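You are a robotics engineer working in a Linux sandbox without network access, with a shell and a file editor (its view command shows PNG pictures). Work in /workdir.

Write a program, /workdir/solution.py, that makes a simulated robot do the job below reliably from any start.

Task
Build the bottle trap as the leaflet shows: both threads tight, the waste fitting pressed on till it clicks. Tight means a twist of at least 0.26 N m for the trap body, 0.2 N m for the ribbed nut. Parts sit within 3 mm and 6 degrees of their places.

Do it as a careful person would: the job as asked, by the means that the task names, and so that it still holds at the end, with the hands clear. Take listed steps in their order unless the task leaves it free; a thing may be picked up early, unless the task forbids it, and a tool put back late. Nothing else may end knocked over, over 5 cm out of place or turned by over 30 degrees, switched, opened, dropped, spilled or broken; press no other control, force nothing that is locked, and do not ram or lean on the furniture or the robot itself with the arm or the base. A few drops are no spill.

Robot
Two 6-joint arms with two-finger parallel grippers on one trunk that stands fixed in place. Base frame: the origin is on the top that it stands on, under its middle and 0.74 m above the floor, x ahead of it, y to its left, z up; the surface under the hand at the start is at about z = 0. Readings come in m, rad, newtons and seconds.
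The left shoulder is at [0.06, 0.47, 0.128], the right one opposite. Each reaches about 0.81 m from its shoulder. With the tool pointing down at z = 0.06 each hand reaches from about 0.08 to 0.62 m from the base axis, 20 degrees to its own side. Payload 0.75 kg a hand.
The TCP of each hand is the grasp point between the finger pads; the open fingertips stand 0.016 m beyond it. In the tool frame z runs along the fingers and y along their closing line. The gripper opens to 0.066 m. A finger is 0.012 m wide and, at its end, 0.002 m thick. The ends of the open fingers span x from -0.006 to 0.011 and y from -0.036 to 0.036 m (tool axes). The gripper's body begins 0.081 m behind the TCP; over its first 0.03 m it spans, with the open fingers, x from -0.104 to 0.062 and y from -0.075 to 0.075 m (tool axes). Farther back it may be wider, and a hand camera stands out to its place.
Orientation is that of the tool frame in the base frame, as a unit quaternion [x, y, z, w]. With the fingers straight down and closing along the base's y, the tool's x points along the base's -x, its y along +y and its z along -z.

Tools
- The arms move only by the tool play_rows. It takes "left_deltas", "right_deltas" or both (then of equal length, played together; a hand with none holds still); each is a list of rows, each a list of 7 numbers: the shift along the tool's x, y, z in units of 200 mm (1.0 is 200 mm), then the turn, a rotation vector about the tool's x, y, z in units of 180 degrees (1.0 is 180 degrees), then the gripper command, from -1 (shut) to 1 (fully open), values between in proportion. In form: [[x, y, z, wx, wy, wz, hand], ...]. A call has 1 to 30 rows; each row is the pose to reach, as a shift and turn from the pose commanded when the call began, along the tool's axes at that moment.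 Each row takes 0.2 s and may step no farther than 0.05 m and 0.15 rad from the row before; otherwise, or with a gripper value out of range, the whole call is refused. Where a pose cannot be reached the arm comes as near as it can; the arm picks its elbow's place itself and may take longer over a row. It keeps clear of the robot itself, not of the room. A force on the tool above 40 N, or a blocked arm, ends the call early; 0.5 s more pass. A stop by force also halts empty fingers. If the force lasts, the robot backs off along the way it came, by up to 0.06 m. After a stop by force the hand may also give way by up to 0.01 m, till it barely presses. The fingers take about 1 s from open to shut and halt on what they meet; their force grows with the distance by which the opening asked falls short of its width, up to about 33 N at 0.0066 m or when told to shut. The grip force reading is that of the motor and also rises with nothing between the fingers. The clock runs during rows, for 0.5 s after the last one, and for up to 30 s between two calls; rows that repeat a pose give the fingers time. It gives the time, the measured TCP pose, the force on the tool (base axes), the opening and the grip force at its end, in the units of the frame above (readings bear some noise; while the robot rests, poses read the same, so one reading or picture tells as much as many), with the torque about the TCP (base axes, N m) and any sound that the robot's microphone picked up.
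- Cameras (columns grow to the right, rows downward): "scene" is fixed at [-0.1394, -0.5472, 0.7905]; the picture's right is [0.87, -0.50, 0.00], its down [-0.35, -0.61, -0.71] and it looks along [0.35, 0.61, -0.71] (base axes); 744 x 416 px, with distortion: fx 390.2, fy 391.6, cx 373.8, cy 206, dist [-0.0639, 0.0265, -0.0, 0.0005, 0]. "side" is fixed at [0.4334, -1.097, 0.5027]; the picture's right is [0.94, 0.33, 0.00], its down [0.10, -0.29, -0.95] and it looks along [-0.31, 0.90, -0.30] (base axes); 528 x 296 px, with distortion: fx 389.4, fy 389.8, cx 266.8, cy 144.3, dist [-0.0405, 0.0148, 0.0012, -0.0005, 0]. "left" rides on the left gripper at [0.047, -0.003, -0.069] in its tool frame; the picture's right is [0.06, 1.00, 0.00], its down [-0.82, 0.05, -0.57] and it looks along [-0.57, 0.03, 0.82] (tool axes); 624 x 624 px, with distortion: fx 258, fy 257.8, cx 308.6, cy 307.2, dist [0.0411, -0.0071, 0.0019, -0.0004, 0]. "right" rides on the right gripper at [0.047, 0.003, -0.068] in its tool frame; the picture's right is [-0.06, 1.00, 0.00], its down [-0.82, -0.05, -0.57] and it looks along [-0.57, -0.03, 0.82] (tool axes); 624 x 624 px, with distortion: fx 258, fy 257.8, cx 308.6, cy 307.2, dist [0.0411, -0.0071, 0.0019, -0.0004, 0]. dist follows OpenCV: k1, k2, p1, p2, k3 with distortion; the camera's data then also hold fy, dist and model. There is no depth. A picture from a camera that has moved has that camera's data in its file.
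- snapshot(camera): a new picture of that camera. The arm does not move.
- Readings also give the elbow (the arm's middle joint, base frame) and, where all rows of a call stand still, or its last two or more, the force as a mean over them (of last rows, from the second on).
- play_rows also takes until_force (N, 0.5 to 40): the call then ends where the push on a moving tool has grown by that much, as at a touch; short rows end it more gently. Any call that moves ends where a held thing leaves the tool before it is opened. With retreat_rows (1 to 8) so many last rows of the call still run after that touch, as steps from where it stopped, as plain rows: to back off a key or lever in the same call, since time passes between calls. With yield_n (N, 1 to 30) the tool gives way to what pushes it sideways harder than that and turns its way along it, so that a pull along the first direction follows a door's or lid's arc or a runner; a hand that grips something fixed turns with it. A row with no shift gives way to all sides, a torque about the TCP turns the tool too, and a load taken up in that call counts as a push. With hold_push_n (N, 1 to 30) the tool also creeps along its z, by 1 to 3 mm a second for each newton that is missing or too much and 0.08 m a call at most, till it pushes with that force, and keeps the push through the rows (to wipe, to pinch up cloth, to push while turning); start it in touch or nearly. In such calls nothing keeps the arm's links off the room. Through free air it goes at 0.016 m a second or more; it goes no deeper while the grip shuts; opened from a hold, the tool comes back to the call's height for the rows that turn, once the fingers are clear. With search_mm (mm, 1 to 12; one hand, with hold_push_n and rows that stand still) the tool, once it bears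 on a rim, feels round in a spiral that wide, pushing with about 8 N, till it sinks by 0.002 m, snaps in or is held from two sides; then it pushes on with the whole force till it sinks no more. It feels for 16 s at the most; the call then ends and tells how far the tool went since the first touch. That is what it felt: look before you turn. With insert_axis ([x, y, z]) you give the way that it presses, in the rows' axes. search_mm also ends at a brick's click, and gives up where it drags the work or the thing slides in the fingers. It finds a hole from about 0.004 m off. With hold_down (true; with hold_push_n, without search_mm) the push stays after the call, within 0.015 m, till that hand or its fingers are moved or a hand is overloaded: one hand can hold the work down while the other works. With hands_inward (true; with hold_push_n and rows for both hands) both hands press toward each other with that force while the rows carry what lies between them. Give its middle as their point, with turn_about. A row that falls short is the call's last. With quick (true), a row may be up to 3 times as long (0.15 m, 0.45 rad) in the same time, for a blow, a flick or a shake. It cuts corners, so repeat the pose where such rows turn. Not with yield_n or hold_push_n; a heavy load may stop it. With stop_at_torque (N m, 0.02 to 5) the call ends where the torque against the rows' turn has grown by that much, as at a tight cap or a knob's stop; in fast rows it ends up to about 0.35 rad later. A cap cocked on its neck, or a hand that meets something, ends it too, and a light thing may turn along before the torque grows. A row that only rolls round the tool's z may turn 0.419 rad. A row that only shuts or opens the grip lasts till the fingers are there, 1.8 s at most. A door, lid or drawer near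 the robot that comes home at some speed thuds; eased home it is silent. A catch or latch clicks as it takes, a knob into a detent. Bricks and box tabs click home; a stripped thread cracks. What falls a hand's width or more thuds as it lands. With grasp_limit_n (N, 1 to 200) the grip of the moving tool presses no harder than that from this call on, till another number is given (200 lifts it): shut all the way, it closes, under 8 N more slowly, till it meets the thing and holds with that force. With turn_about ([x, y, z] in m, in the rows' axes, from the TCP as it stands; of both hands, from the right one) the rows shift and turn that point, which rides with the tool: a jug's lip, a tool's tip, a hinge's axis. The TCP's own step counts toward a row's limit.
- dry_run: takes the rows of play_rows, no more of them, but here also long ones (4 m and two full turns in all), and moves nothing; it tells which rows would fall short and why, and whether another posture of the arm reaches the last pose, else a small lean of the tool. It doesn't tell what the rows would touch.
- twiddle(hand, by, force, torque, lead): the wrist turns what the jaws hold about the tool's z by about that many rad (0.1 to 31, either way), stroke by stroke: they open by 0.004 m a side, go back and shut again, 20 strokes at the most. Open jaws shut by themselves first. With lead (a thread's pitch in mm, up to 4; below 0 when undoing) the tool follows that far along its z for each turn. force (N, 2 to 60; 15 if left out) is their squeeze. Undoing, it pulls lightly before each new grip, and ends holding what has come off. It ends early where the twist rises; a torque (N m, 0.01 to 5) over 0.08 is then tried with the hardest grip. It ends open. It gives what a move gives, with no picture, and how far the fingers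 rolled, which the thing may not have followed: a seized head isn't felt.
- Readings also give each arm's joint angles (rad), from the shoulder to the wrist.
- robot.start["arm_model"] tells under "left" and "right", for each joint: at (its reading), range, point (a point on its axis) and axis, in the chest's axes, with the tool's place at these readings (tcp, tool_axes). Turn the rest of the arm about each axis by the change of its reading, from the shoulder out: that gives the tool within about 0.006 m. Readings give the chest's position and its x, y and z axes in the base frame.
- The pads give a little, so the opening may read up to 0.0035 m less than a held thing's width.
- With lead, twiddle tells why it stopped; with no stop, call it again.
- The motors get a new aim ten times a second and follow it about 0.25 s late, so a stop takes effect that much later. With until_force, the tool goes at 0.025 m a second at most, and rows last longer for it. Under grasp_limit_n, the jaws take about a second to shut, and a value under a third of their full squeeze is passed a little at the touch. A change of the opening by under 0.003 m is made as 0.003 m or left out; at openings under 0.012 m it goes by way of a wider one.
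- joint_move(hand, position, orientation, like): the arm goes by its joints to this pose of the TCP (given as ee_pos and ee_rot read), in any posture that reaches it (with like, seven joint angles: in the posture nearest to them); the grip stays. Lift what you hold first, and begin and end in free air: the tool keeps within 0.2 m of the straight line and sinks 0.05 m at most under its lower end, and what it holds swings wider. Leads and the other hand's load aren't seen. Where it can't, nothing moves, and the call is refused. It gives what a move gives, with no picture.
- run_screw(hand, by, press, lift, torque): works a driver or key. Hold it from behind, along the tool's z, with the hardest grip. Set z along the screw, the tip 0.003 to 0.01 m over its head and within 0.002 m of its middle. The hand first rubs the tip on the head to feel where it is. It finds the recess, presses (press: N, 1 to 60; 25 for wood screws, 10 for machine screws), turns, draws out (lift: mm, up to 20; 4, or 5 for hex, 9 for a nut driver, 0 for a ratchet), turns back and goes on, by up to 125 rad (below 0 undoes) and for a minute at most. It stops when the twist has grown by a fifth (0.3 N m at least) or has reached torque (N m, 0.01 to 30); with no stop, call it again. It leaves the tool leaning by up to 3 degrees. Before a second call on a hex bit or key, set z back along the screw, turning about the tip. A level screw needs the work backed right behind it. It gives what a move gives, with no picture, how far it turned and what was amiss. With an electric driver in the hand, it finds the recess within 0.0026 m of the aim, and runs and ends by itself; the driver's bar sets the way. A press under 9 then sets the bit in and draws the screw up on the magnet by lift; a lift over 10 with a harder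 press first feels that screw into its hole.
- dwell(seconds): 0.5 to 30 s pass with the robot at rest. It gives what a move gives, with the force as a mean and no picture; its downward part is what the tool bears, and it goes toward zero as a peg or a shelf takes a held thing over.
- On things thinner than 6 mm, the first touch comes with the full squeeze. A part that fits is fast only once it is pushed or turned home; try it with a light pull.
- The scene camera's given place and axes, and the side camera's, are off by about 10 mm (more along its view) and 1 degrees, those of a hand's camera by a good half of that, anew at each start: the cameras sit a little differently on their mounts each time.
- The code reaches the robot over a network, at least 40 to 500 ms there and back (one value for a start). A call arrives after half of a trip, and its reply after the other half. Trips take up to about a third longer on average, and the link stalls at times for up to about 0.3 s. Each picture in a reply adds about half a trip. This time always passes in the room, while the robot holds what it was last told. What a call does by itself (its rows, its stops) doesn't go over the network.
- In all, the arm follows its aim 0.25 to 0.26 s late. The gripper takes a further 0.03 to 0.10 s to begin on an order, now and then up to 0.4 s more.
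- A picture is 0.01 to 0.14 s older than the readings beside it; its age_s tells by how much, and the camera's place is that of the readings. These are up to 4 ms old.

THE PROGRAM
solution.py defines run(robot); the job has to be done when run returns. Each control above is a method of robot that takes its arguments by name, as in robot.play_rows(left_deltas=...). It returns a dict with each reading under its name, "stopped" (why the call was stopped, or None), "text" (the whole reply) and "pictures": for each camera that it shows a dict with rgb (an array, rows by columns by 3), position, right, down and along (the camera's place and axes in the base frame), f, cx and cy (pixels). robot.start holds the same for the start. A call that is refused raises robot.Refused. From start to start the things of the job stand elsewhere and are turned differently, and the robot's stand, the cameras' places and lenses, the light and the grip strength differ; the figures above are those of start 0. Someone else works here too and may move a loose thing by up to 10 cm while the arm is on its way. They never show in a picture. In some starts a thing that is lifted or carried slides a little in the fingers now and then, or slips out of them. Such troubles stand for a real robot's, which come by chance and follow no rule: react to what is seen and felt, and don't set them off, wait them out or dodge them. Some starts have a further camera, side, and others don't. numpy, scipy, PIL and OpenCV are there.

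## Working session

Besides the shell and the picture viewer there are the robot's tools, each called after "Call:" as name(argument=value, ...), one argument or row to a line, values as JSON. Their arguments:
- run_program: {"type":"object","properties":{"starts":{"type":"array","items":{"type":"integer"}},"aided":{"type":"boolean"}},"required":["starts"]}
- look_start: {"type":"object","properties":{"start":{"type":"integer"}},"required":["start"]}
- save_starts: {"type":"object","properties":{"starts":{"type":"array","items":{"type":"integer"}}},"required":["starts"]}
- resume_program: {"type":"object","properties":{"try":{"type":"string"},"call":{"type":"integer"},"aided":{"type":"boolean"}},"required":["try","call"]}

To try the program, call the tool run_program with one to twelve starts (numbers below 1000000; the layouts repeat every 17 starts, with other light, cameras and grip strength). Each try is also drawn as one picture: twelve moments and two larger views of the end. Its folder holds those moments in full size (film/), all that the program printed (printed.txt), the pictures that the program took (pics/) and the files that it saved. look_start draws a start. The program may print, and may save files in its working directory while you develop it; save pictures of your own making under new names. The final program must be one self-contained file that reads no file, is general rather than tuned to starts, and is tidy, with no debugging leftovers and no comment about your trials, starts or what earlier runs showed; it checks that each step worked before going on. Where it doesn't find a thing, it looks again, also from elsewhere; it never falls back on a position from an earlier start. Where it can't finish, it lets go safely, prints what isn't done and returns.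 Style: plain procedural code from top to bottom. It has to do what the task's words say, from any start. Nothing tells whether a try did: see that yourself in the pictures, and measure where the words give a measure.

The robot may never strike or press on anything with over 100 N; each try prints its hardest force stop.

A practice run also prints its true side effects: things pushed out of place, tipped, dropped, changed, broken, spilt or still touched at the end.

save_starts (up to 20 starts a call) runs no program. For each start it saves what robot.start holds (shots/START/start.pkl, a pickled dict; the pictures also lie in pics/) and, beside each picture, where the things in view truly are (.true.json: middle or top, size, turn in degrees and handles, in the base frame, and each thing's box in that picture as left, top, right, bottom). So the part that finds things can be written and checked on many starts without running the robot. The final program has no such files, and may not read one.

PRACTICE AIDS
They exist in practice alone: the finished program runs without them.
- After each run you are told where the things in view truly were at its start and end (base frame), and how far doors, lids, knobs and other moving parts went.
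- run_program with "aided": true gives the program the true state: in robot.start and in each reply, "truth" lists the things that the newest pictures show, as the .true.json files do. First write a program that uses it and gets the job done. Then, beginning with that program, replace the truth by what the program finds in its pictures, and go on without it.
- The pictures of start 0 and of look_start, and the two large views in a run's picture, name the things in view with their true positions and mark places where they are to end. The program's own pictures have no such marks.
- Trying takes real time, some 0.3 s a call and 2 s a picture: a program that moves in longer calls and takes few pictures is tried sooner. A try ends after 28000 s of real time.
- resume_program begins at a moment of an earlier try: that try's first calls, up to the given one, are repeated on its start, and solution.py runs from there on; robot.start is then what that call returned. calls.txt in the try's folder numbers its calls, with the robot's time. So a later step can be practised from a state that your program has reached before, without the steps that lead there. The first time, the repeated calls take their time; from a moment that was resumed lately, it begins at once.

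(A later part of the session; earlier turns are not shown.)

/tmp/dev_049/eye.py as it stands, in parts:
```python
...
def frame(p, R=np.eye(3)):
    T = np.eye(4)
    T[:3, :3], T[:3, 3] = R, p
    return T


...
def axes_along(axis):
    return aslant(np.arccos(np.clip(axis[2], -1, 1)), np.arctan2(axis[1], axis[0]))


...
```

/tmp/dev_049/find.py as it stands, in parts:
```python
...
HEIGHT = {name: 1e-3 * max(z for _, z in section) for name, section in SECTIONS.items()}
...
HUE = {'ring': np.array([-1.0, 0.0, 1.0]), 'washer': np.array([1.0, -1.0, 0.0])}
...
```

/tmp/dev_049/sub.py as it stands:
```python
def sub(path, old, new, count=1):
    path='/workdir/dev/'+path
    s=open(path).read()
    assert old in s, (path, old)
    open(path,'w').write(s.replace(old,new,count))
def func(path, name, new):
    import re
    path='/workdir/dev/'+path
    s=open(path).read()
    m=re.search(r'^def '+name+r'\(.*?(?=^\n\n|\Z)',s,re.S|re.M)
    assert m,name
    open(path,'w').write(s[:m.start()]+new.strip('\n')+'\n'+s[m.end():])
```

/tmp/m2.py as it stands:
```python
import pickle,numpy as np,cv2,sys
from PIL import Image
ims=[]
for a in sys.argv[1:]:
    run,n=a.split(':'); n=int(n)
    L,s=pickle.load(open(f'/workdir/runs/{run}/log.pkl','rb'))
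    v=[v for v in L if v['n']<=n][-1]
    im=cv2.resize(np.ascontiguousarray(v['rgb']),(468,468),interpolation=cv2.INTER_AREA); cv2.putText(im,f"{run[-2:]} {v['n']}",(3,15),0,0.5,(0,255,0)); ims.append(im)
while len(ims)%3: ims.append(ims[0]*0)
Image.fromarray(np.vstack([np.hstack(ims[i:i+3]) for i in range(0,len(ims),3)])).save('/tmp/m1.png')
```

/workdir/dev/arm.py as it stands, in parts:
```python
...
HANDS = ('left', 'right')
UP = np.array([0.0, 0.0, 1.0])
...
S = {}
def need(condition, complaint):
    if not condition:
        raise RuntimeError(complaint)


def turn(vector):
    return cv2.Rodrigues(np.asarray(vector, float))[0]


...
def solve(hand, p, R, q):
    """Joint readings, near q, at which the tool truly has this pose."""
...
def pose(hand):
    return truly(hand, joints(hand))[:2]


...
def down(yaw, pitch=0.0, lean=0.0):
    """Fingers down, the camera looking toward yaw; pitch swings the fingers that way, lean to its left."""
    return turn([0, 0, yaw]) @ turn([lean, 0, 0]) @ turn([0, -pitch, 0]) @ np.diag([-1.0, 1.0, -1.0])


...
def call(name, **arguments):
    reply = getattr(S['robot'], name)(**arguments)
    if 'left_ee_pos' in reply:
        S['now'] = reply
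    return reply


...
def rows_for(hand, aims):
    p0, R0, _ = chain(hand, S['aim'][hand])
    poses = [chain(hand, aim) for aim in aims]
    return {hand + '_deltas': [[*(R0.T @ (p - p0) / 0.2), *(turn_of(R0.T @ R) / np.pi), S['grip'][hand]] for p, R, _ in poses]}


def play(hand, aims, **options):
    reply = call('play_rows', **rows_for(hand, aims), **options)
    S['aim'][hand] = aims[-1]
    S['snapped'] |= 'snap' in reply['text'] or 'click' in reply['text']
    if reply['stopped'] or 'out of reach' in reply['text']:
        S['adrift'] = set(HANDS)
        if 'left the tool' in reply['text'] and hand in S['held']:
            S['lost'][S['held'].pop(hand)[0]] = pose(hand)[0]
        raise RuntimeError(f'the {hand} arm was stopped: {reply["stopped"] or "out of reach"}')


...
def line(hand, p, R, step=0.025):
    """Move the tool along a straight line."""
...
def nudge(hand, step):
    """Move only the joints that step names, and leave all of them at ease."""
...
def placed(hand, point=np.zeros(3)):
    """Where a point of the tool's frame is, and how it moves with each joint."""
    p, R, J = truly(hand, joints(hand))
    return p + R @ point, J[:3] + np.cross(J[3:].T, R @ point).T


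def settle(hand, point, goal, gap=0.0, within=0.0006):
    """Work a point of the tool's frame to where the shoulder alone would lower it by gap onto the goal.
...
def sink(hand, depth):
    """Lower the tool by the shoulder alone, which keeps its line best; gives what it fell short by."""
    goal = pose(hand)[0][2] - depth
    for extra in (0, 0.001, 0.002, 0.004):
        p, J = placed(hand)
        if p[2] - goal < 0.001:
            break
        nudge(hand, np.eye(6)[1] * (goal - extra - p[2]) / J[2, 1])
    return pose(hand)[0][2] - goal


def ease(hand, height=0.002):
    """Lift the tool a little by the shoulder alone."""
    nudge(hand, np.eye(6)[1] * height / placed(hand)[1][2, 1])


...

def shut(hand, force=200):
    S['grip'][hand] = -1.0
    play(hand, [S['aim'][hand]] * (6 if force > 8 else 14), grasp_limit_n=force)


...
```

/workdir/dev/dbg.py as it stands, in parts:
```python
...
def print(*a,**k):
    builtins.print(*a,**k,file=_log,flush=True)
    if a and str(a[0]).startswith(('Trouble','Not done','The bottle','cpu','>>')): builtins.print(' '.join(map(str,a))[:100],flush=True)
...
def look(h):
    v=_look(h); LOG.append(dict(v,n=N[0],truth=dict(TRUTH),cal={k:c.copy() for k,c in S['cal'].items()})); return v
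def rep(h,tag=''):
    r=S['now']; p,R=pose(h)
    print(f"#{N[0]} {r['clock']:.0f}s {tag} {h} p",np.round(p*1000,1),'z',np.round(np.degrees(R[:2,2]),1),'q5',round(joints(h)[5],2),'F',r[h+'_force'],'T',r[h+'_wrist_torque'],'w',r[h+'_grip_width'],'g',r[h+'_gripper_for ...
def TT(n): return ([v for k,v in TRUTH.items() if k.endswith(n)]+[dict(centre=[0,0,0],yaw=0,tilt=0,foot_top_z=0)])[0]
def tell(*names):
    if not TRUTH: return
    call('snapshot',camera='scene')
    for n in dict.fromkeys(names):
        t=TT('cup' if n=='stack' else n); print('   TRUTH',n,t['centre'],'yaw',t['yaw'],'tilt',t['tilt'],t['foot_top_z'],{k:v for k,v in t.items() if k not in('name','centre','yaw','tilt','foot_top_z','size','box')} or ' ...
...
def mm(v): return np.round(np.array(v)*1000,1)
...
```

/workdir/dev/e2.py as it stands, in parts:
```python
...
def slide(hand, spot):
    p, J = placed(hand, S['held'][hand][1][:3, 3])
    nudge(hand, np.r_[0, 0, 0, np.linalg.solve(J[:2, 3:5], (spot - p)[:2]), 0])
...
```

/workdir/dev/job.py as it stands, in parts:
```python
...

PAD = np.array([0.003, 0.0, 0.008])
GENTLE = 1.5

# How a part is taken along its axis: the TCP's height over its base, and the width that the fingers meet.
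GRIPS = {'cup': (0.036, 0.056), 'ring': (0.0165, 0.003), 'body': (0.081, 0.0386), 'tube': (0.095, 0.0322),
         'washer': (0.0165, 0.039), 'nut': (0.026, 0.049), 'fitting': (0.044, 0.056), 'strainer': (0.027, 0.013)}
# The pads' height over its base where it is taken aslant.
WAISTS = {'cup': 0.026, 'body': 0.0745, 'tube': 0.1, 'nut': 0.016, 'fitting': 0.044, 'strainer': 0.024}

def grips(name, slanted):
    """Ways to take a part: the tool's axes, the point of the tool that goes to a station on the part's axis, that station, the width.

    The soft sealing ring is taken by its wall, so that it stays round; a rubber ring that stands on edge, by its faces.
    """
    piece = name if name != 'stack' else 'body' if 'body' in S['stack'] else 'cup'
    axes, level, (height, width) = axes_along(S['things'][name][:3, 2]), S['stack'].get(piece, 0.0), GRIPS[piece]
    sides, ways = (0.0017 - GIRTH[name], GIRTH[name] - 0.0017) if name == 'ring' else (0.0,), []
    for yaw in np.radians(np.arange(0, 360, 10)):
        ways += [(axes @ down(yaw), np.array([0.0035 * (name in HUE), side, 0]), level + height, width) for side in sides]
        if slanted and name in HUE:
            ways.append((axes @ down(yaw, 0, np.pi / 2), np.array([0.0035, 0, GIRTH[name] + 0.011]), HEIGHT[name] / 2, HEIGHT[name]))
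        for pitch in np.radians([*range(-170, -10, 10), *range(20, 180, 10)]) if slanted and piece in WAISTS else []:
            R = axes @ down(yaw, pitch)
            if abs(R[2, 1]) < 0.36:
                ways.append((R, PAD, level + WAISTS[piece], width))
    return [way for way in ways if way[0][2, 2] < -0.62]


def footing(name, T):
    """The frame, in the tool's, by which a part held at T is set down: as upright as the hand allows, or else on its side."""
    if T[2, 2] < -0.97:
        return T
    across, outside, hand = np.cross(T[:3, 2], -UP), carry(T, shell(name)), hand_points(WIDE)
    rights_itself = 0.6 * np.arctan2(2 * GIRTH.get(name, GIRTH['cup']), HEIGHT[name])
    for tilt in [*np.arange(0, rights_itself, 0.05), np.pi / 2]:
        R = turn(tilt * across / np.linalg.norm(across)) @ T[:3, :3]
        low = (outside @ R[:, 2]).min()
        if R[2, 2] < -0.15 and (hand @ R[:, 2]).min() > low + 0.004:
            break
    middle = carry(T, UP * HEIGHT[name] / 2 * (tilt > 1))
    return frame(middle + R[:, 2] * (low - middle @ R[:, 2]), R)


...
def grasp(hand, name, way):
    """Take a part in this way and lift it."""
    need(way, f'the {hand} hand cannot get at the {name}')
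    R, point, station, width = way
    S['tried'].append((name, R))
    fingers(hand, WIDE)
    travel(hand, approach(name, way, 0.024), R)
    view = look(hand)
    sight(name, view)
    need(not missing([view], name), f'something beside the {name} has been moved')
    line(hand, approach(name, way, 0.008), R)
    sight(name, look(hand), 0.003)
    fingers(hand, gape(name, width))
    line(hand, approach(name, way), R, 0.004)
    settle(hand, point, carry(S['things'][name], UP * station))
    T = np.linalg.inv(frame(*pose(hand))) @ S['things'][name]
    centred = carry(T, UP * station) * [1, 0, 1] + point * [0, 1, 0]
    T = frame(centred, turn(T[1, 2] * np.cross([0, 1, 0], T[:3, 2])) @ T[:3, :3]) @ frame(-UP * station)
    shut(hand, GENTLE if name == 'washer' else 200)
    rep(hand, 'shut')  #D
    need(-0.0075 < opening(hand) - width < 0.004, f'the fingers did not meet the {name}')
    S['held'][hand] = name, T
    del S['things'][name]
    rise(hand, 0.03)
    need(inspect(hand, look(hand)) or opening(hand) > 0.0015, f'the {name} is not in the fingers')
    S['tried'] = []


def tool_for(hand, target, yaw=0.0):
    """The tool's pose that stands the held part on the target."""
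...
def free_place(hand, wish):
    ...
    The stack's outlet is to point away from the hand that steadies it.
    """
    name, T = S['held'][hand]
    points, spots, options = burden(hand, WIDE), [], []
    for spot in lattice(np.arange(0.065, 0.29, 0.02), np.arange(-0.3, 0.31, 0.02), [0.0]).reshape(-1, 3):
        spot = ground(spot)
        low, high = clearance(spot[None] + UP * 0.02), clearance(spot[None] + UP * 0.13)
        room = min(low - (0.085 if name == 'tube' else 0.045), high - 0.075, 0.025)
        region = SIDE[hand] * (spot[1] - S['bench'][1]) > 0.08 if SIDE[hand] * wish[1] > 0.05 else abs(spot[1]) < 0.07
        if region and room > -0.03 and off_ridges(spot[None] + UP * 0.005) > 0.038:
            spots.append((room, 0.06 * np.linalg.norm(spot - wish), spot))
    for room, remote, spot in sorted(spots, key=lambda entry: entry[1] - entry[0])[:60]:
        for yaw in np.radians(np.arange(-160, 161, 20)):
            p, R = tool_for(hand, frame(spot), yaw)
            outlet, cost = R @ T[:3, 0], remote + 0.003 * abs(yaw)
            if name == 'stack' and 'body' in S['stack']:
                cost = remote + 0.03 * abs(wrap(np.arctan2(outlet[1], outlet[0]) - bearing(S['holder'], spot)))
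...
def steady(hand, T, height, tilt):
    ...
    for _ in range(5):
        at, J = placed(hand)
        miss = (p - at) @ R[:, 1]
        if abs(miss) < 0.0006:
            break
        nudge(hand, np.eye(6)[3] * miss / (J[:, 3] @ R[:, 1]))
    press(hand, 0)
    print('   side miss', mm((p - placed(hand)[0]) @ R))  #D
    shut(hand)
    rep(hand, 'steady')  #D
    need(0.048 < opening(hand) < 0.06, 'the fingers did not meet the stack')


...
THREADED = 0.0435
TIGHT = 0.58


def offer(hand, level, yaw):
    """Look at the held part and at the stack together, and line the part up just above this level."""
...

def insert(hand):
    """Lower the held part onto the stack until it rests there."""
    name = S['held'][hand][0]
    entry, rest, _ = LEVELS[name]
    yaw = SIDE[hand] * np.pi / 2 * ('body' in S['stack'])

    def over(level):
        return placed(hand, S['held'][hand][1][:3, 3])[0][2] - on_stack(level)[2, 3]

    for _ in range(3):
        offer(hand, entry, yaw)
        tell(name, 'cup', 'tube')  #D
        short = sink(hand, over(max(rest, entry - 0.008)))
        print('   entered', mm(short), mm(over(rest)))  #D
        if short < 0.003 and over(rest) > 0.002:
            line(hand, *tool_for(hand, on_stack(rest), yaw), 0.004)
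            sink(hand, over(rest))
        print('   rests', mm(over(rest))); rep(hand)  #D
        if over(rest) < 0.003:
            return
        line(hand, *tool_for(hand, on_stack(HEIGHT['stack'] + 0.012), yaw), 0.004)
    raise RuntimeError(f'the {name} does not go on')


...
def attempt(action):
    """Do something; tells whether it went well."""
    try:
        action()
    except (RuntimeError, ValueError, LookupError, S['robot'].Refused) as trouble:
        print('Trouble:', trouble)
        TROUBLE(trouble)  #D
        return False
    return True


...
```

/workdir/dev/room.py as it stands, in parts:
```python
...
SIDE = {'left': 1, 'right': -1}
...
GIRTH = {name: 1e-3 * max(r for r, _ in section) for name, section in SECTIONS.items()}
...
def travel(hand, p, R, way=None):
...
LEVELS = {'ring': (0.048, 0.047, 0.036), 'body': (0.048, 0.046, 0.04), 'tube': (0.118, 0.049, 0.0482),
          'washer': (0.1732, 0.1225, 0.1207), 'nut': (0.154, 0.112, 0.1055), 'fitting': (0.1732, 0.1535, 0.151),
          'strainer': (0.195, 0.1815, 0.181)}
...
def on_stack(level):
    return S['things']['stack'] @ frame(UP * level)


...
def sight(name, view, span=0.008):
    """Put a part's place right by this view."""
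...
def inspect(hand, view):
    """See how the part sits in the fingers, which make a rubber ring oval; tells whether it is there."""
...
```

```bash
cd /workdir; grep -n -B14 -A3 "passed its limit" runs/052_start88/log.txt | cut -c1-200 | grep -v "^.*! " | head -90
```

```text
37-   rests -0.6
38-#205 366s  left p [138.5 -11.8  64.4] z [0.2 0.2] q5 0.04 F [2.0, -13.3, 2.4] T [0.37, 0.14, 0.03] w 0.0028 g 33.1
39-   sight stack [169.4  -0.1   0.8] moved [5.5 1.3 0.1] tilt [0. 0.] 0.73
40-   gauge ring [169.6  -0.1  36.3] moved [ 0.2 -0.  -0.5] 0.77 True
41-   TRUTH ring [0.174, -0.001, 0.038] yaw -6.0 tilt 0 [0.036, 0.04] 
42-   TRUTH cup [0.174, -0.001, 0.024] yaw -121.0 tilt 0 [0.0, 0.048] 
43-CHECKPOINT 2 call 216 sim 379 18:26:28
44-   grip left body yaw -128 z [-0.335  0.049 -0.941] pitch 70 cost 20.1 None
45-   sight body [178.5 258.5  32.5] moved [ 0.1 -0.3  0.1] tilt [56.7 -8.1] 0.73
46-   sight body [178.3 258.4  32.5] moved [-0.2 -0.1 -0. ] tilt [56.7 -8.1] 0.73
47-#230 400s shut left p [252.4 247.   42.3] z [-19.2   2.7] q5 2.75 F [0.7, 0.3, 0.1] T [0.03, 0.11, 0.03] w 0.0369 g 32.7
48-   held body [-67.   -0.4  34.4] tilt [53.8  0.3] moved [-0.1 -0.4 -0.1] w 0.0369 0.77
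49-   place body [ 65. 240.   4.] 120 cost 2.2
50-   held body [-67.7  -0.4  34.8] tilt [53.8  0.4] moved [-0.7 -0.   0.5] w 0.0369 0.71
52:Trouble: the left arm was stopped: stopped in row 9 (left hand): the force on the tool passed its limit at 40 N (the readings are from after the stop); the commanded pose is now the measured one
53-      at screw_on_body > bring > make_ready > shift > set_down > sink > nudge > play call 246
54-   route left 2 lack [0.  0.  7.4 0.  0.  0.  0.  5.8 0.  0.  0. ] [ 59.  232.6  79.6] height 229.6
55-   place body [ 65. 240.   4.] -40 cost -2.7
--
118-   sight washer [  59.6 -209.9   11.7] moved [-0.2 -0.1 -0.3] tilt [0. 0.] 0.78
119-   sight washer [  59.5 -209.5   11.8] moved [-0.1  0.4  0.2] tilt [0. 0.] 0.77
120-#462 792s shut right p [  57.  -206.6   29.4] z [-0.4 -0.1] q5 -0.92 F [-1.2, -1.3, 1.5] T [-0.24, -0.1, 0.02] w 0.0369 g 1.2
121-   squeeze 0.98   held washer [ 3.7 -0.  17.6] tilt [-0.3  0. ] moved [-0.2  0.   0.3] w 0.0369 0.75
123-Trouble: the right arm was stopped: stopped in row 17 (right hand): the held thing left the tool; the commanded pose is now the measured one
124-      at <lambda> > drop_in > bring > insert > offer > travel > swing > follow > play call 468
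125-   doubt stack 0.3
126-  sought washer [135.6 -76.7  -2.4] 0.99 0.83 5
127-   TRUTH washer [0.141, -0.077, 0.003] yaw -176.0 tilt 0 [0.0, 0.006] 
128-   grip right washer yaw 0 z [-0.021 -0.11  -0.994] pitch 0 cost 201.4 stack
129-   grip right washer yaw 0 z [-0.021 -0.11  -0.994] pitch 0 cost 201.4 stack
130-   sight washer [135.2 -76.8  -2.6] moved [-0.4 -0.1 -0.2] tilt [0.7 5.9] 0.58
131-   doubt stack 0.23
133:Trouble: the right arm was stopped: stopped in row 4 (right hand): the force on the tool passed its limit at 47 N (the readings are from after the stop); the commanded pose is now the measured one
134-      at <lambda> > drop_in > bring > make_ready > shift > grasp > line > follow > play call 513
135-   grip right washer yaw 4 z [-0.013 -0.103 -0.995] pitch 0 cost 221.6 stack
136-   grip right washer yaw 4 z [-0.013 -0.103 -0.995] pitch 0 cost 221.6 stack
137-   sight washer [135.1 -76.4  -2.4] moved [-0.1  0.4  0.3] tilt [-0.5  4.1] 0.58
138-   doubt stack 0.39
140:Trouble: the right arm was stopped: stopped in row 4 (right hand): the force on the tool passed its limit at 46 N (the readings are from after the stop); the commanded pose is now the measured one
141-      at <lambda> > drop_in > bring > make_ready > shift > grasp > line > follow > play call 527
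142-   grip right washer yaw -152 z [ 0.009 -0.072 -0.997] pitch 0 cost 156.0 stack
143-   grip right washer yaw -152 z [ 0.009 -0.072 -0.997] pitch 0 cost 156.0 stack
```

```bash
cd /workdir; for s in 92 94 89; do echo == $s; grep -n -B9 -A12 "Trouble.*passed its limit" runs/052_start$s/log.txt | cut -c1-230 ; done
```

```text
== 92
300-   squeeze 0.94   held washer [ 3.1  0.  17.1] tilt [ 0.5 -0. ] moved [-0.1  0.  -0.1] w 0.0354 0.77
301-   ! 1135 play_rows heard: thud stopped in row 10 (right hand): the held thing left the tool; the commanded pose is now the measured one
302-Trouble: the right arm was stopped: stopped in row 10 (right hand): the held thing left the tool; the commanded pose is now the measured one
303-      at <lambda> > drop_in > bring > insert > offer > travel > swing > follow > play call 1135
304-  sought washer [198.8 -42.   -2.2] 1.0 0.82 5
305-   TRUTH washer [0.193, -0.04, 0.003] yaw 5.0 tilt 180 [0.0, 0.006] 
306-   grip right washer yaw 68 z [ 0.  0. -1.] pitch 0 cost 167.5 stack
307-   grip right washer yaw 68 z [ 0.  0. -1.] pitch 0 cost 167.5 stack
308-   ! 1177 play_rows stopped in row 5 (right hand): the force on the tool passed its limit at 48 N (the readings are from after the stop); the commanded pose is now the measured one
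309:Trouble: the right arm was stopped: stopped in row 5 (right hand): the force on the tool passed its limit at 48 N (the readings are from after the stop); the commanded pose is now the measured one
310-      at <lambda> > drop_in > bring > make_ready > shift > grasp > travel > line > follow > play call 1177
311-   grip right washer yaw 68 z [ 0.  0. -1.] pitch 0 cost 177.5 stack
312-   grip right washer yaw 68 z [ 0.  0. -1.] pitch 0 cost 177.5 stack
313-   sight washer [198.6 -42.   -1.4] moved [-0.2  0.   0.8] tilt [0. 0.] 0.84
314-   doubt stack 0.13
315-Trouble: something beside the washer has been moved
316-      at <lambda> > drop_in > bring > make_ready > shift > grasp > need call 1190
317-Trouble: row 1 steps farther than a row can; nothing moved
318-      at back_off > park > travel > swing > follow > play > call > call > call > _answer call 1191
319-Trouble: row 1 steps farther than a row can; nothing moved
320-      at back_off > park > travel > swing > follow > play > call > call > call > _answer call 1192
321-Trouble: row 1 steps farther than a row can; nothing moved
== 94
258-Trouble: the right arm was stopped: stopped in row 13 (right hand): the held thing left the tool; the commanded pose is now the measured one
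259-      at <lambda> > drop_in > bring > insert > offer > travel > swing > follow > play call 1112
260-  sought washer [211.3 -46.5  -1.1] 1.0 0.84 5
261-   TRUTH washer [0.211, -0.048, 0.003] yaw -138.0 tilt 0 [0.0, 0.006] 
262-   grip right washer yaw 80 z [-0.  0. -1.] pitch 0 cost 134.9 stack
263-   grip right washer yaw 80 z [-0.  0. -1.] pitch 0 cost 134.9 stack
264-   sight washer [210.7 -45.9  -0.9] moved [-0.6  0.6  0.2] tilt [0. 0.] 0.81
265-   doubt stack 0.35
266-   ! 1157 play_rows stopped in row 4 (right hand): the force on the tool passed its limit at 40 N (the readings are from after the stop); the commanded pose is now the measured one
267:Trouble: the right arm was stopped: stopped in row 4 (right hand): the force on the tool passed its limit at 40 N (the readings are from after the stop); the commanded pose is now the measured one
268-      at <lambda> > drop_in > bring > make_ready > shift > grasp > line > follow > play call 1157
269-   grip right washer yaw 40 z [-0.  0. -1.] pitch 0 cost 134.5 stack
270-   grip right washer yaw 40 z [-0.  0. -1.] pitch 0 cost 134.5 stack
271-   sight washer [211.2 -45.6  -0.9] moved [ 0.5  0.2 -0.1] tilt [0. 0.] 0.4
272-   doubt stack 0.2
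273-   sight washer [211.5 -45.6  -0.9] moved [ 0.3  0.  -0. ] tilt [0. 0.] 0.38
274-#1183 2066s shut right p [210.2 -41.6  16.9] z [-0.6 -0.1] q5 -0.7 F [1.3, 6.6, 0.9] T [-0.46, 0.03, 0.0] w 0.0331 g 3.5
275-   squeeze 0.94   held washer [ 6.4 -0.  17.7] tilt [0. 0.] moved [3.  0.  0.1] w 0.0331 0.0
276-   place washer [ 185. -260.    4.] 0 cost 4.0
277-   squeeze 0.94   held washer [ 0.1 -0.  17.6] tilt [0. 0.] moved [-3.4  0.  -0. ] w 0.033 0.0
278-   grip right washer yaw 1 z [ 0.  0. -1.] pitch 0 cost 9.0 None
279-   side [158.8  -3.3  -1.7] moved [-5.9  0.1 -0.8] tilt [-0.  -0.1] 0.28 room 15.0
== 89
401-   squeeze 0.96   held washer [ 3.1  0.  17. ] tilt [ 0.1 -0. ] moved [-0.1  0.   0.1] w 0.036 0.73
402-   sight stack [162.1 -25.9  -0.2] moved [ 0.1 -0.1  0.1] tilt [0.3 0.1] 0.63
403-   squeeze 0.96   held washer [ 3.1  0.  17.1] tilt [ 0.1 -0. ] moved [0.  0.  0.1] w 0.0361 0.74
404-TRIAL 13 hook_y 0 FAIL z 0.172 tilt 3 second [0.2 0.  0. ] 0.62 err [-0. -0.] d [0.  1.3] w 0.0374 trace [[0.1, 1.3, -3.2], [1.5, 4.0, 0.5], [0.3, -0.0, 0.0], [1.3, 1.2, 4.4], [0.3, 0.0, 3.7], [0.9, 1.1, 11.3]]
405-Trouble: trial failed
406-      at <lambda> > drop_in > bring > insert > need call 1763
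407-   place washer [ 105. -280.    4.] 0 cost -17.3
408-   squeeze 1.0   held washer [ 0.9  0.  13.9] tilt [ 2.8 -0. ] moved [-2.2  0.  -3.2] w 0.0374 0.58
409-   ! 1776 play_rows stopped in row 8 (right hand): the force on the tool passed its limit at 40 N (the readings are from after the stop); the commanded pose is now the measured one
410:Trouble: the right arm was stopped: stopped in row 8 (right hand): the force on the tool passed its limit at 40 N (the readings are from after the stop); the commanded pose is now the measured one
411-      at back_off > set_down > sink > nudge > play call 1776
412-   place washer [ 105. -280.    4.] 0 cost -17.3
413-   squeeze 1.0   held washer [ 0.9  0.  13.8] tilt [ 2.8 -0. ] moved [ 0.1  0.  -0.1] w 0.0374 0.57
414-   grip right washer yaw 3 z [ 0.  0. -1.] pitch 0 cost 9.1 None
415-   side [161.  -26.9   0.4] moved [-1.  -1.   0.7] tilt [0.2 0.2] 0.7 room 15.0
416-   side miss [ 0.3  0.  -1.4]
417-#1811 3316s steady left p [161.8 -28.1  85.9] z [ 11.7 -56.1] q5 -0.05 F [-1.1, 1.0, -0.2] T [-0.07, -0.02, 0.07] w 0.0519 g 32.6
418-   grip right washer yaw 3 z [ 0.  0. -1.] pitch 0 cost 9.1 None
419-   sight washer [ 104.2 -280.9    4.1] moved [-0.3 -1.4  0.1] tilt [0. 0.] 0.76
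420-   doubt fitting 0.25
421-   sight washer [ 104.2 -280.8    4.1] moved [0. 0. 0.] tilt [0. 0.] 0.78
422-#1825 3340s shut right p [ 104.8 -276.4   21.4] z [0.1 0.1] q5 -0.01 F [2.1, 4.3, -0.1] T [-0.37, 0.13, -0.05] w 0.0323 g 3.7
```

```bash
cd /workdir; python3 /tmp/m2.py 052_start88:245 052_start88:256 052_start94:1208; sed -n 50,64p runs/052_start88/log.txt | cut -c1-200; sed -n 279,310p runs/052_start94/log.txt | cut -c1-200
```

```text
   held body [-67.7  -0.4  34.8] tilt [53.8  0.4] moved [-0.7 -0.   0.5] w 0.0369 0.71
   ! 246 play_rows stopped in row 9 (left hand): the force on the tool passed its limit at 40 N (the readings are from after the stop); the commanded pose is now the measured one
Trouble: the left arm was stopped: stopped in row 9 (left hand): the force on the tool passed its limit at 40 N (the readings are from after the stop); the commanded pose is now the measured one
      at screw_on_body > bring > make_ready > shift > set_down > sink > nudge > play call 246
   route left 2 lack [0.  0.  7.4 0.  0.  0.  0.  5.8 0.  0.  0. ] [ 59.  232.6  79.6] height 229.6
   place body [ 65. 240.   4.] -40 cost -2.7
   route left 2 lack [0.  0.  7.4 0.  0.  0.  0.  5.8 0.  0.  0. ] [ 59.  232.6  94.6] height 229.6
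   held body [-67.4  -0.5  34.7] tilt [53.8  0.4] moved [ 0.3 -0.1 -0.2] w 0.0369 0.76
   route left 2 lack [ 0.   0.  10.4  0.   0.   0.   0.   0.   0.   0.   0.   0. ] [200. 450. 300.] height 171.3
   grip left body yaw -2 z [-0.  0. -1.] pitch 0 cost 0.1 None
   grip left body yaw -2 z [-0.  0. -1.] pitch 0 cost 0.1 None
   sight body [ 65.7 242.6   4.4] moved [-1.  -1.3  0.4] tilt [0. 0.] 0.65
   sight body [ 65.6 242.5   4.7] moved [-0.1 -0.1  0.3] tilt [0. 0.] 0.66
#279 493s shut left p [ 65.9 242.6  85.8] z [0.2 0.1] q5 0.13 F [-1.0, 0.2, -0.4] T [0.07, -0.13, 0.0] w 0.0375 g 33.1
   held body [-0.5 -0.5 80.8] tilt [0.5 0.3] moved [-0.2 -0.5 -0.3] w 0.0375 0.66
   side [158.8  -3.3  -1.7] moved [-5.9  0.1 -0.8] tilt [-0.  -0.1] 0.28 room 15.0
Trouble: the stack is not where it was
      at <lambda> > drop_in > bring > steady > need call 1208
  sought stack [184.5  72.5  28.9] -0.02 0.64 5
   TRUTH stack [0.191, 0.048, 0.028] yaw -163.0 tilt 91 [-0.007, 0.063] 
   route left 2 lack [0.  0.  0.  6.4 0.  0.  0.  0.  0.  0. ] [218.1 -41.6  34.2] height 303.5
   route left 2 lack [ 0.   0.   0.  11.3  0.   0.   0.   0.   0.   0. ] [219.3 -41.3  34.1] height 303.5
   route left 2 lack [ 0.  0.  0. 14.  0.  0.  0.  0.  0.  0.] [220.5 -40.9  33.8] height 303.5
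   route left 2 lack [ 0.   0.   0.  17.5  0.   0.   0.   0.   0.   8.9] [219.2 -35.2  34.9] height 303.5
   grip left stack yaw -1 z [-0.005  0.016 -1.   ] pitch 90 cost 122.0 None
   sight stack [184.5  73.2  28.7] moved [-0.   0.7 -0.2] tilt [ 16. -55.] 0.55
   sight stack [184.2  73.   28.4] moved [-0.3 -0.2 -0.3] tilt [ 16.1 -55. ] 0.53
#1257 2207s shut left p [216.7 -40.   35.5] z [-0.3  0.8] q5 0.05 F [1.3, -6.0, 0.0] T [0.0, -0.11, 0.01] w 0.037 g 29.7
   held stack [116.6   0.2  10.1] tilt [-57.3  -0.3] moved [-1.   0.2  1.1] w 0.037 0.41
   route left 2 lack [ 0.   0.  18.4  0.   0.   0.   0.   0.   0. ] [193.   58.5 120.6] height 64.4
   place stack [185.  60.   0.] 60 cost -18.2
   route left 3 lack [ 0.   0.  15.5  0.   0.   0.   0.   0.   0. ] [193.   58.5 135.6] height 184.4
   held stack [115.9   1.5  10.2] tilt [-57.3  -0.6] moved [-0.7  1.3  0.1] w 0.037 0.47
   grip right washer yaw 1 z [ 0.  0. -1.] pitch 0 cost 9.0 None
   side [181.6  61.1  -0.5] moved [-3.7 -0.1 -0.5] tilt [0.5 0.1] 0.78 room 15.0
   side miss [-1.3 -0.2 -0.9]
#1290 2282s steady left p [182.9  60.1  83.5] z [ 17.  -54.7] q5 0.04 F [0.4, 0.8, -0.2] T [0.36, 0.06, 0.04] w 0.0522 g 29.8
   grip right washer yaw 1 z [ 0.  0. -1.] pitch 0 cost 9.0 None
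   sight washer [ 183.6 -263.9    3.7] moved [-1.5 -1.4 -0.3] tilt [0. 0.] 0.78
   doubt nut 0.23
   sight washer [ 183.7 -264.     3.4] moved [ 0.2 -0.  -0.3] tilt [0. 0.] 0.78
#1304 2304s shut right p [ 186.4 -259.9   21.4] z [ 0.1 -0.2] q5 -0.01 F [0.1, -3.1, -0.1] T [0.37, -0.11, 0.02] w 0.0354 g 0.5
   squeeze 0.94   held washer [ 4.4 -0.  17.3] tilt [0.2 0. ] moved [0.4 0.  0.1] w 0.0354 0.73
Trouble: a place is beyond the right arm
      at <lambda> > drop_in > bring > insert > offer > travel > need call 1307
   place washer [245. -60.   0.] 20 cost -4.4
   squeeze 0.96   held washer [ 4.2 -0.  17.7] tilt [0.2 0. ] moved [-0.2  0.   0.4] w 0.0354 0.68
```

View /tmp/m1.png

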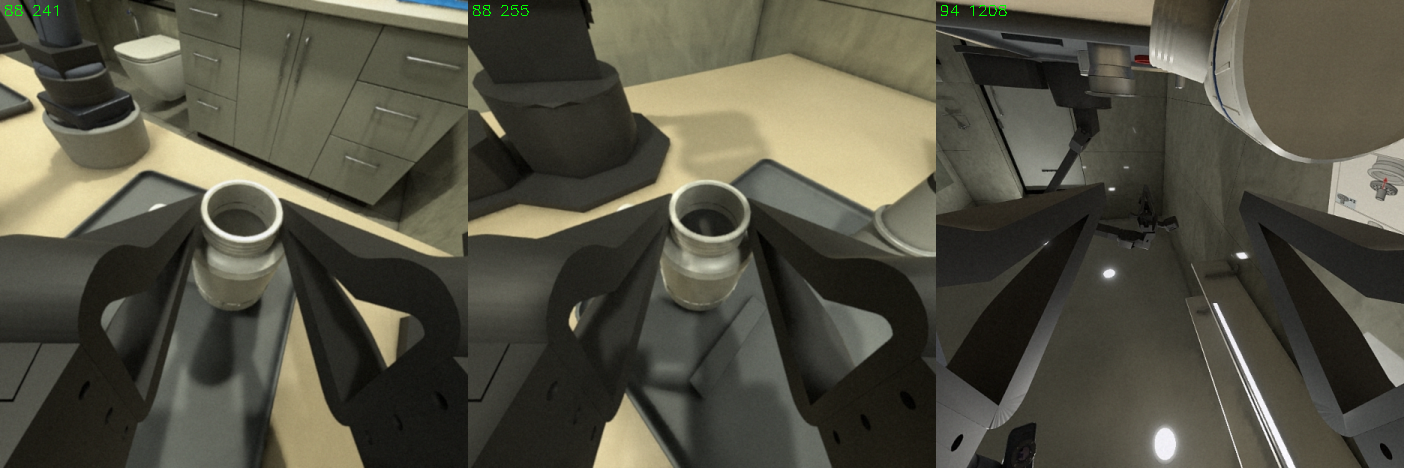

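```bash
cp -r /workdir/dev /tmp/dev_052; cd /workdir/dev; cat sub.py base.py; cat > /tmp/ed1.py <<'E'
from sub import *
sub('job.py','''PAD = np.array([0.003, 0.0, 0.008])
GENTLE = 1.5

# How a part is taken along its axis: the TCP's height over its base, and the width that the fingers meet.
GRIPS = {'cup': (0.036, 0.056), 'ring': (0.0165, 0.003), 'body': (0.081, 0.0386), 'tube': (0.095, 0.0322),
         'washer': (0.0165, 0.039),''','''PAD, TIP = np.array([0.003, 0.0, 0.008]), np.array([0.0035, 0.0, 0.0135])

# How a part is taken along its axis: the height over its base of the TCP (of TIP for a rubber ring), and the width that the fingers meet.
GRIPS = {'cup': (0.036, 0.056), 'ring': (0.003, 0.003), 'body': (0.081, 0.0386), 'tube': (0.095, 0.0322),
         'washer': (0.0052, 0.003),''')
func('job.py','grips','''def grips(name, slanted):
    """Ways to take a part: the tool's axes, the point of the tool that goes to a station on the part's axis, that station, the width.

    A rubber ring is taken by its wall, so that it stays round, or by its faces if it stands on edge.
    """
    piece = name if name != 'stack' else 'body' if 'body' in S['stack'] else 'cup'
    axes, level, (height, width) = axes_along(S['things'][name][:3, 2]), S['stack'].get(piece, 0.0), GRIPS[piece]
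    pitches, ways = np.radians([*range(-170, -10, 10), *range(20, 180, 10)] if slanted else []), []
    for yaw in np.radians(np.arange(0, 360, 10)):
        if name in HUE:
            ways += [(axes @ down(yaw, pitch), TIP + [0, side * (GIRTH[name] - 0.0016), 0], height, width)
                     for pitch in [0, *pitches[np.abs(pitches) < 0.9]] for side in (-1, 1)]
            ways += [(axes @ down(yaw, 0, np.pi / 2), TIP + UP * (GIRTH[name] - 0.0025), HEIGHT[name] / 2, HEIGHT[name])] * slanted
        else:
            ways.append((axes @ down(yaw), np.zeros(3), level + height, width))
            ways += [(R, PAD, level + WAISTS[piece], width) for R in (axes @ down(yaw, pitch) for pitch in pitches) if abs(R[2, 1]) < 0.36]
    return [way for way in ways if way[0][2, 2] < -0.62]
''')
sub('job.py',"    if T[2, 2] < -0.97:\n","    if T[2, 2] < (-0.55 if name in HUE else -0.97):\n")
sub('job.py',"    shut(hand, GENTLE if name == 'washer' else 200)\n","    shut(hand)\n")
sub('arm.py','''def shut(hand, force=200):
    S['grip'][hand] = -1.0
    play(hand, [S['aim'][hand]] * (6 if force > 8 else 14), grasp_limit_n=force)
''','''def shut(hand):
    S['grip'][hand] = -1.0
    play(hand, [S['aim'][hand]] * 6)
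''')
sub('arm.py',"def play(hand, aims, **options):\n    reply = call('play_rows', **rows_for(hand, aims), **options)","def play(hand, aims):\n    reply = call('play_rows', **rows_for(hand, aims))")
sub('arm.py',"        if p[2] - goal < 0.001:\n","        if p[2] - goal < 0.001 or (extra and S['now'][hand + '_force'][2] > 14):\n")
sub('arm.py','''def ease(hand''','''def slide(hand, point, goal):
    """Move a point of the tool's frame sideways by the wrist alone."""
    p, J = placed(hand, point)
    nudge(hand, np.r_[0, 0, 0, np.linalg.solve(J[:2, 3:5], (goal - p)[:2]), 0])


def ease(hand''')
func('job.py','offer','''def offer(hand):
    """Look at the held part and at the stack together, and bring the part over the stack; gives the hand's yaw."""
    above, yaw = HEIGHT['stack'] + 0.014, SIDE[hand] * np.pi / 2 * ('body' in S['stack'])
    p, R = tool_for(hand, on_stack(above), yaw)
    travel(hand, p - R[:, 0] * 0.045, R)
    view = look(hand)
    need(inspect(hand, view), f'the {S["held"][hand][0]} is not in the fingers')
    sight('stack', view)
    line(hand, *tool_for(hand, on_stack(above - 0.002), yaw))
    return yaw


def line_up(hand, target, yaw):
    """Bring the held part to where it sinks onto the target by the shoulder alone."""
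    line(hand, *tool_for(hand, frame(UP * 0.004) @ target, yaw), 0.004)
    settle(hand, S['held'][hand][1][:3, 3], target[:3, 3], 0.003, 0.0004)


def over(hand, level):
    """How high the held part's base is over this level of the stack."""
    return placed(hand, S['held'][hand][1][:3, 3])[0][2] - on_stack(level)[2, 3]


def hook_on(hand):
    """Hang the held rubber ring's far side over the rim, draw it back until its near side is outside too, and lower it."""
    yaw = offer(hand)
    name, T = S['held'][hand]
    entry, middle = LEVELS[name][0], T[:3, 3]
    rim, away = on_stack(entry)[:3, 3], pose(hand)[1] @ (middle * [0, 1, 0]) / abs(middle[1])
    line_up(hand, frame(rim + 0.0018 * away + UP * 0.002, turn(DIP / GIRTH[name] * np.cross(UP, away))), yaw)
    note(hand, rim, away, 'lined')  #D
    sink(hand, over(hand, entry - 0.0008))
    note(hand, rim, away, 'hung')  #D
    slide(hand, middle, rim - 0.0012 * away)
    note(hand, rim, away, 'drawn')  #D
    sink(hand, over(hand, entry - DIP - (T[2, 3] - 0.016)))
    note(hand, rim, away, 'lowered')  #D
''')
func('job.py','insert','''def insert(hand):
    """Lower the held part onto the stack until it rests there."""
    name = S['held'][hand][0]
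    entry, rest, _ = LEVELS[name]
    for count in range(4):
        yaw = offer(hand)
        line_up(hand, on_stack(entry), yaw)
        tell(name, 'cup', 'tube')  #D
        short = sink(hand, over(hand, max(rest, entry - 0.008)))
        print('   entered', mm(short), mm(over(hand, rest)))  #D
        if short < 0.003 and entry - rest > 0.008:
            line(hand, *tool_for(hand, on_stack(rest), yaw), 0.004)
            sink(hand, over(hand, rest))
        print('   rests', mm(over(hand, rest))); rep(hand)  #D
        if over(hand, rest) < min(0.003, 0.55 * (entry - rest) + 0.0002 * count):
            return
        line(hand, *tool_for(hand, on_stack(HEIGHT['stack'] + 0.012), yaw), 0.004)
    raise RuntimeError(f'the {name} does not go on')
''')
sub('job.py',"        insert(hand)\n","        (hook_on if name in HUE else insert)(hand)\n")
sub('job.py',"TIGHT = 0.58\n","TIGHT = 0.58\nDIP = 0.003\n")
sub('job.py',"else abs(spot[1]) < 0.07","else abs(spot[1]) < (0.03 if name in ('cup', 'stack') else 0.07)")
sub('job.py',"        print('Trouble:', trouble)\n","        print('Trouble:', trouble)\n        S['adrift'] = set(HANDS)\n")
sub('dbg.py',"LOG.append(dict(v,n=N[0]","LOG.append(dict(v,rgb=cv2.imencode('.jpg',np.ascontiguousarray(v['rgb']),[cv2.IMWRITE_JPEG_QUALITY,97,cv2.IMWRITE_JPEG_SAMPLING_FACTOR,cv2.IMWRITE_JPEG_SAMPLING_FACTOR_444])[1],n=N[0]")
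open('dbg.py','a').write('''
def note(hand,rim,away,tag):
    name,T=S['held'][hand]; d=placed(hand,T[:3,3])[0]-rim; t=''
    if TRUTH: call('snapshot',camera=hand); t=TT(name); t=(t['centre'],t['tilt'],t['foot_top_z'])
    print('   hook',name,tag,mm([d@away,d@np.cross(UP,away),d[2]]),'F',S['now'][hand+'_force'],t)
''')
E
PYTHONPATH=. python3 /tmp/ed1.py; grep -n "def inspect" -A25 room.py | head -5
```

```text
def sub(path, old, new, count=1):
    path='/workdir/dev/'+path
    s=open(path).read()
    assert old in s, (path, old)
    open(path,'w').write(s.replace(old,new,count))
def func(path, name, new):
    import re
    path='/workdir/dev/'+path
    s=open(path).read()
    m=re.search(r'^def '+name+r'\(.*?(?=^\n\n|\Z)',s,re.S|re.M)
    assert m,name
    open(path,'w').write(s[:m.start()]+new.strip('\n')+'\n'+s[m.end():])
import sys
for f in ('arm','eye','cal','parts','find','room','off'):
    exec(open(f'/workdir/dev/{f}.py').read())
import json,os
from PIL import Image
D=np.radians
def mm(v): return np.round(np.array(v)*1000,1)
def tell(*a): pass
def from_pics(run,first,tag='survey'):
    s,_,tr=pickle.load(open(f'/workdir/runs/{run[:0]}{run}/state_{tag}.pkl','rb')); S.update(s)
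    V=[]
    for f in sorted(glob.glob(f'/workdir/runs/{run}/pics/*.json')):
        b=os.path.basename(f); n=int(b[:3]); h=b[4:-5]
        if n<first or h not in HANDS: continue
        j=json.load(open(f)); j['rgb']=np.array(Image.open(f[:-4]+'png').convert('RGB'))
        T=frame(j['position'],Rotation.from_matrix(np.array([j['right'],j['down'],j['along']]).T).as_matrix())@np.linalg.inv(S['mount'][h])
        cal=S['cal'][h]; S['cal'][h]=np.zeros(15); q=posture(h,T[:3,3],T[:3,:3]); S['cal'][h]=cal
        V.append(dict(make_view(h,j,q,0.0659),n=n))
    return V,tr
def lg(run,tag=None):
    L,s=pickle.load(open(f'/workdir/runs/{run}/log.pkl','rb')); S.update(s)
    if tag: S.update(pickle.load(open(f'/workdir/runs/{run}/state_{tag}.pkl','rb'))[0])
    for n,l in list(S['stack'].items()): join(n,l)
    return L
346:def inspect(hand, view):
347-    """See how the part sits in the fingers, which make a rubber ring oval; tells whether it is there."""
348-    name, T = S['held'][hand]
349-    shapes, span, spread = [T], (0.004, 0.004, 0.004), (0.002, 0.002, 0.002, 0.05, 0.05, 0.05)
350-    if name in HUE:
```

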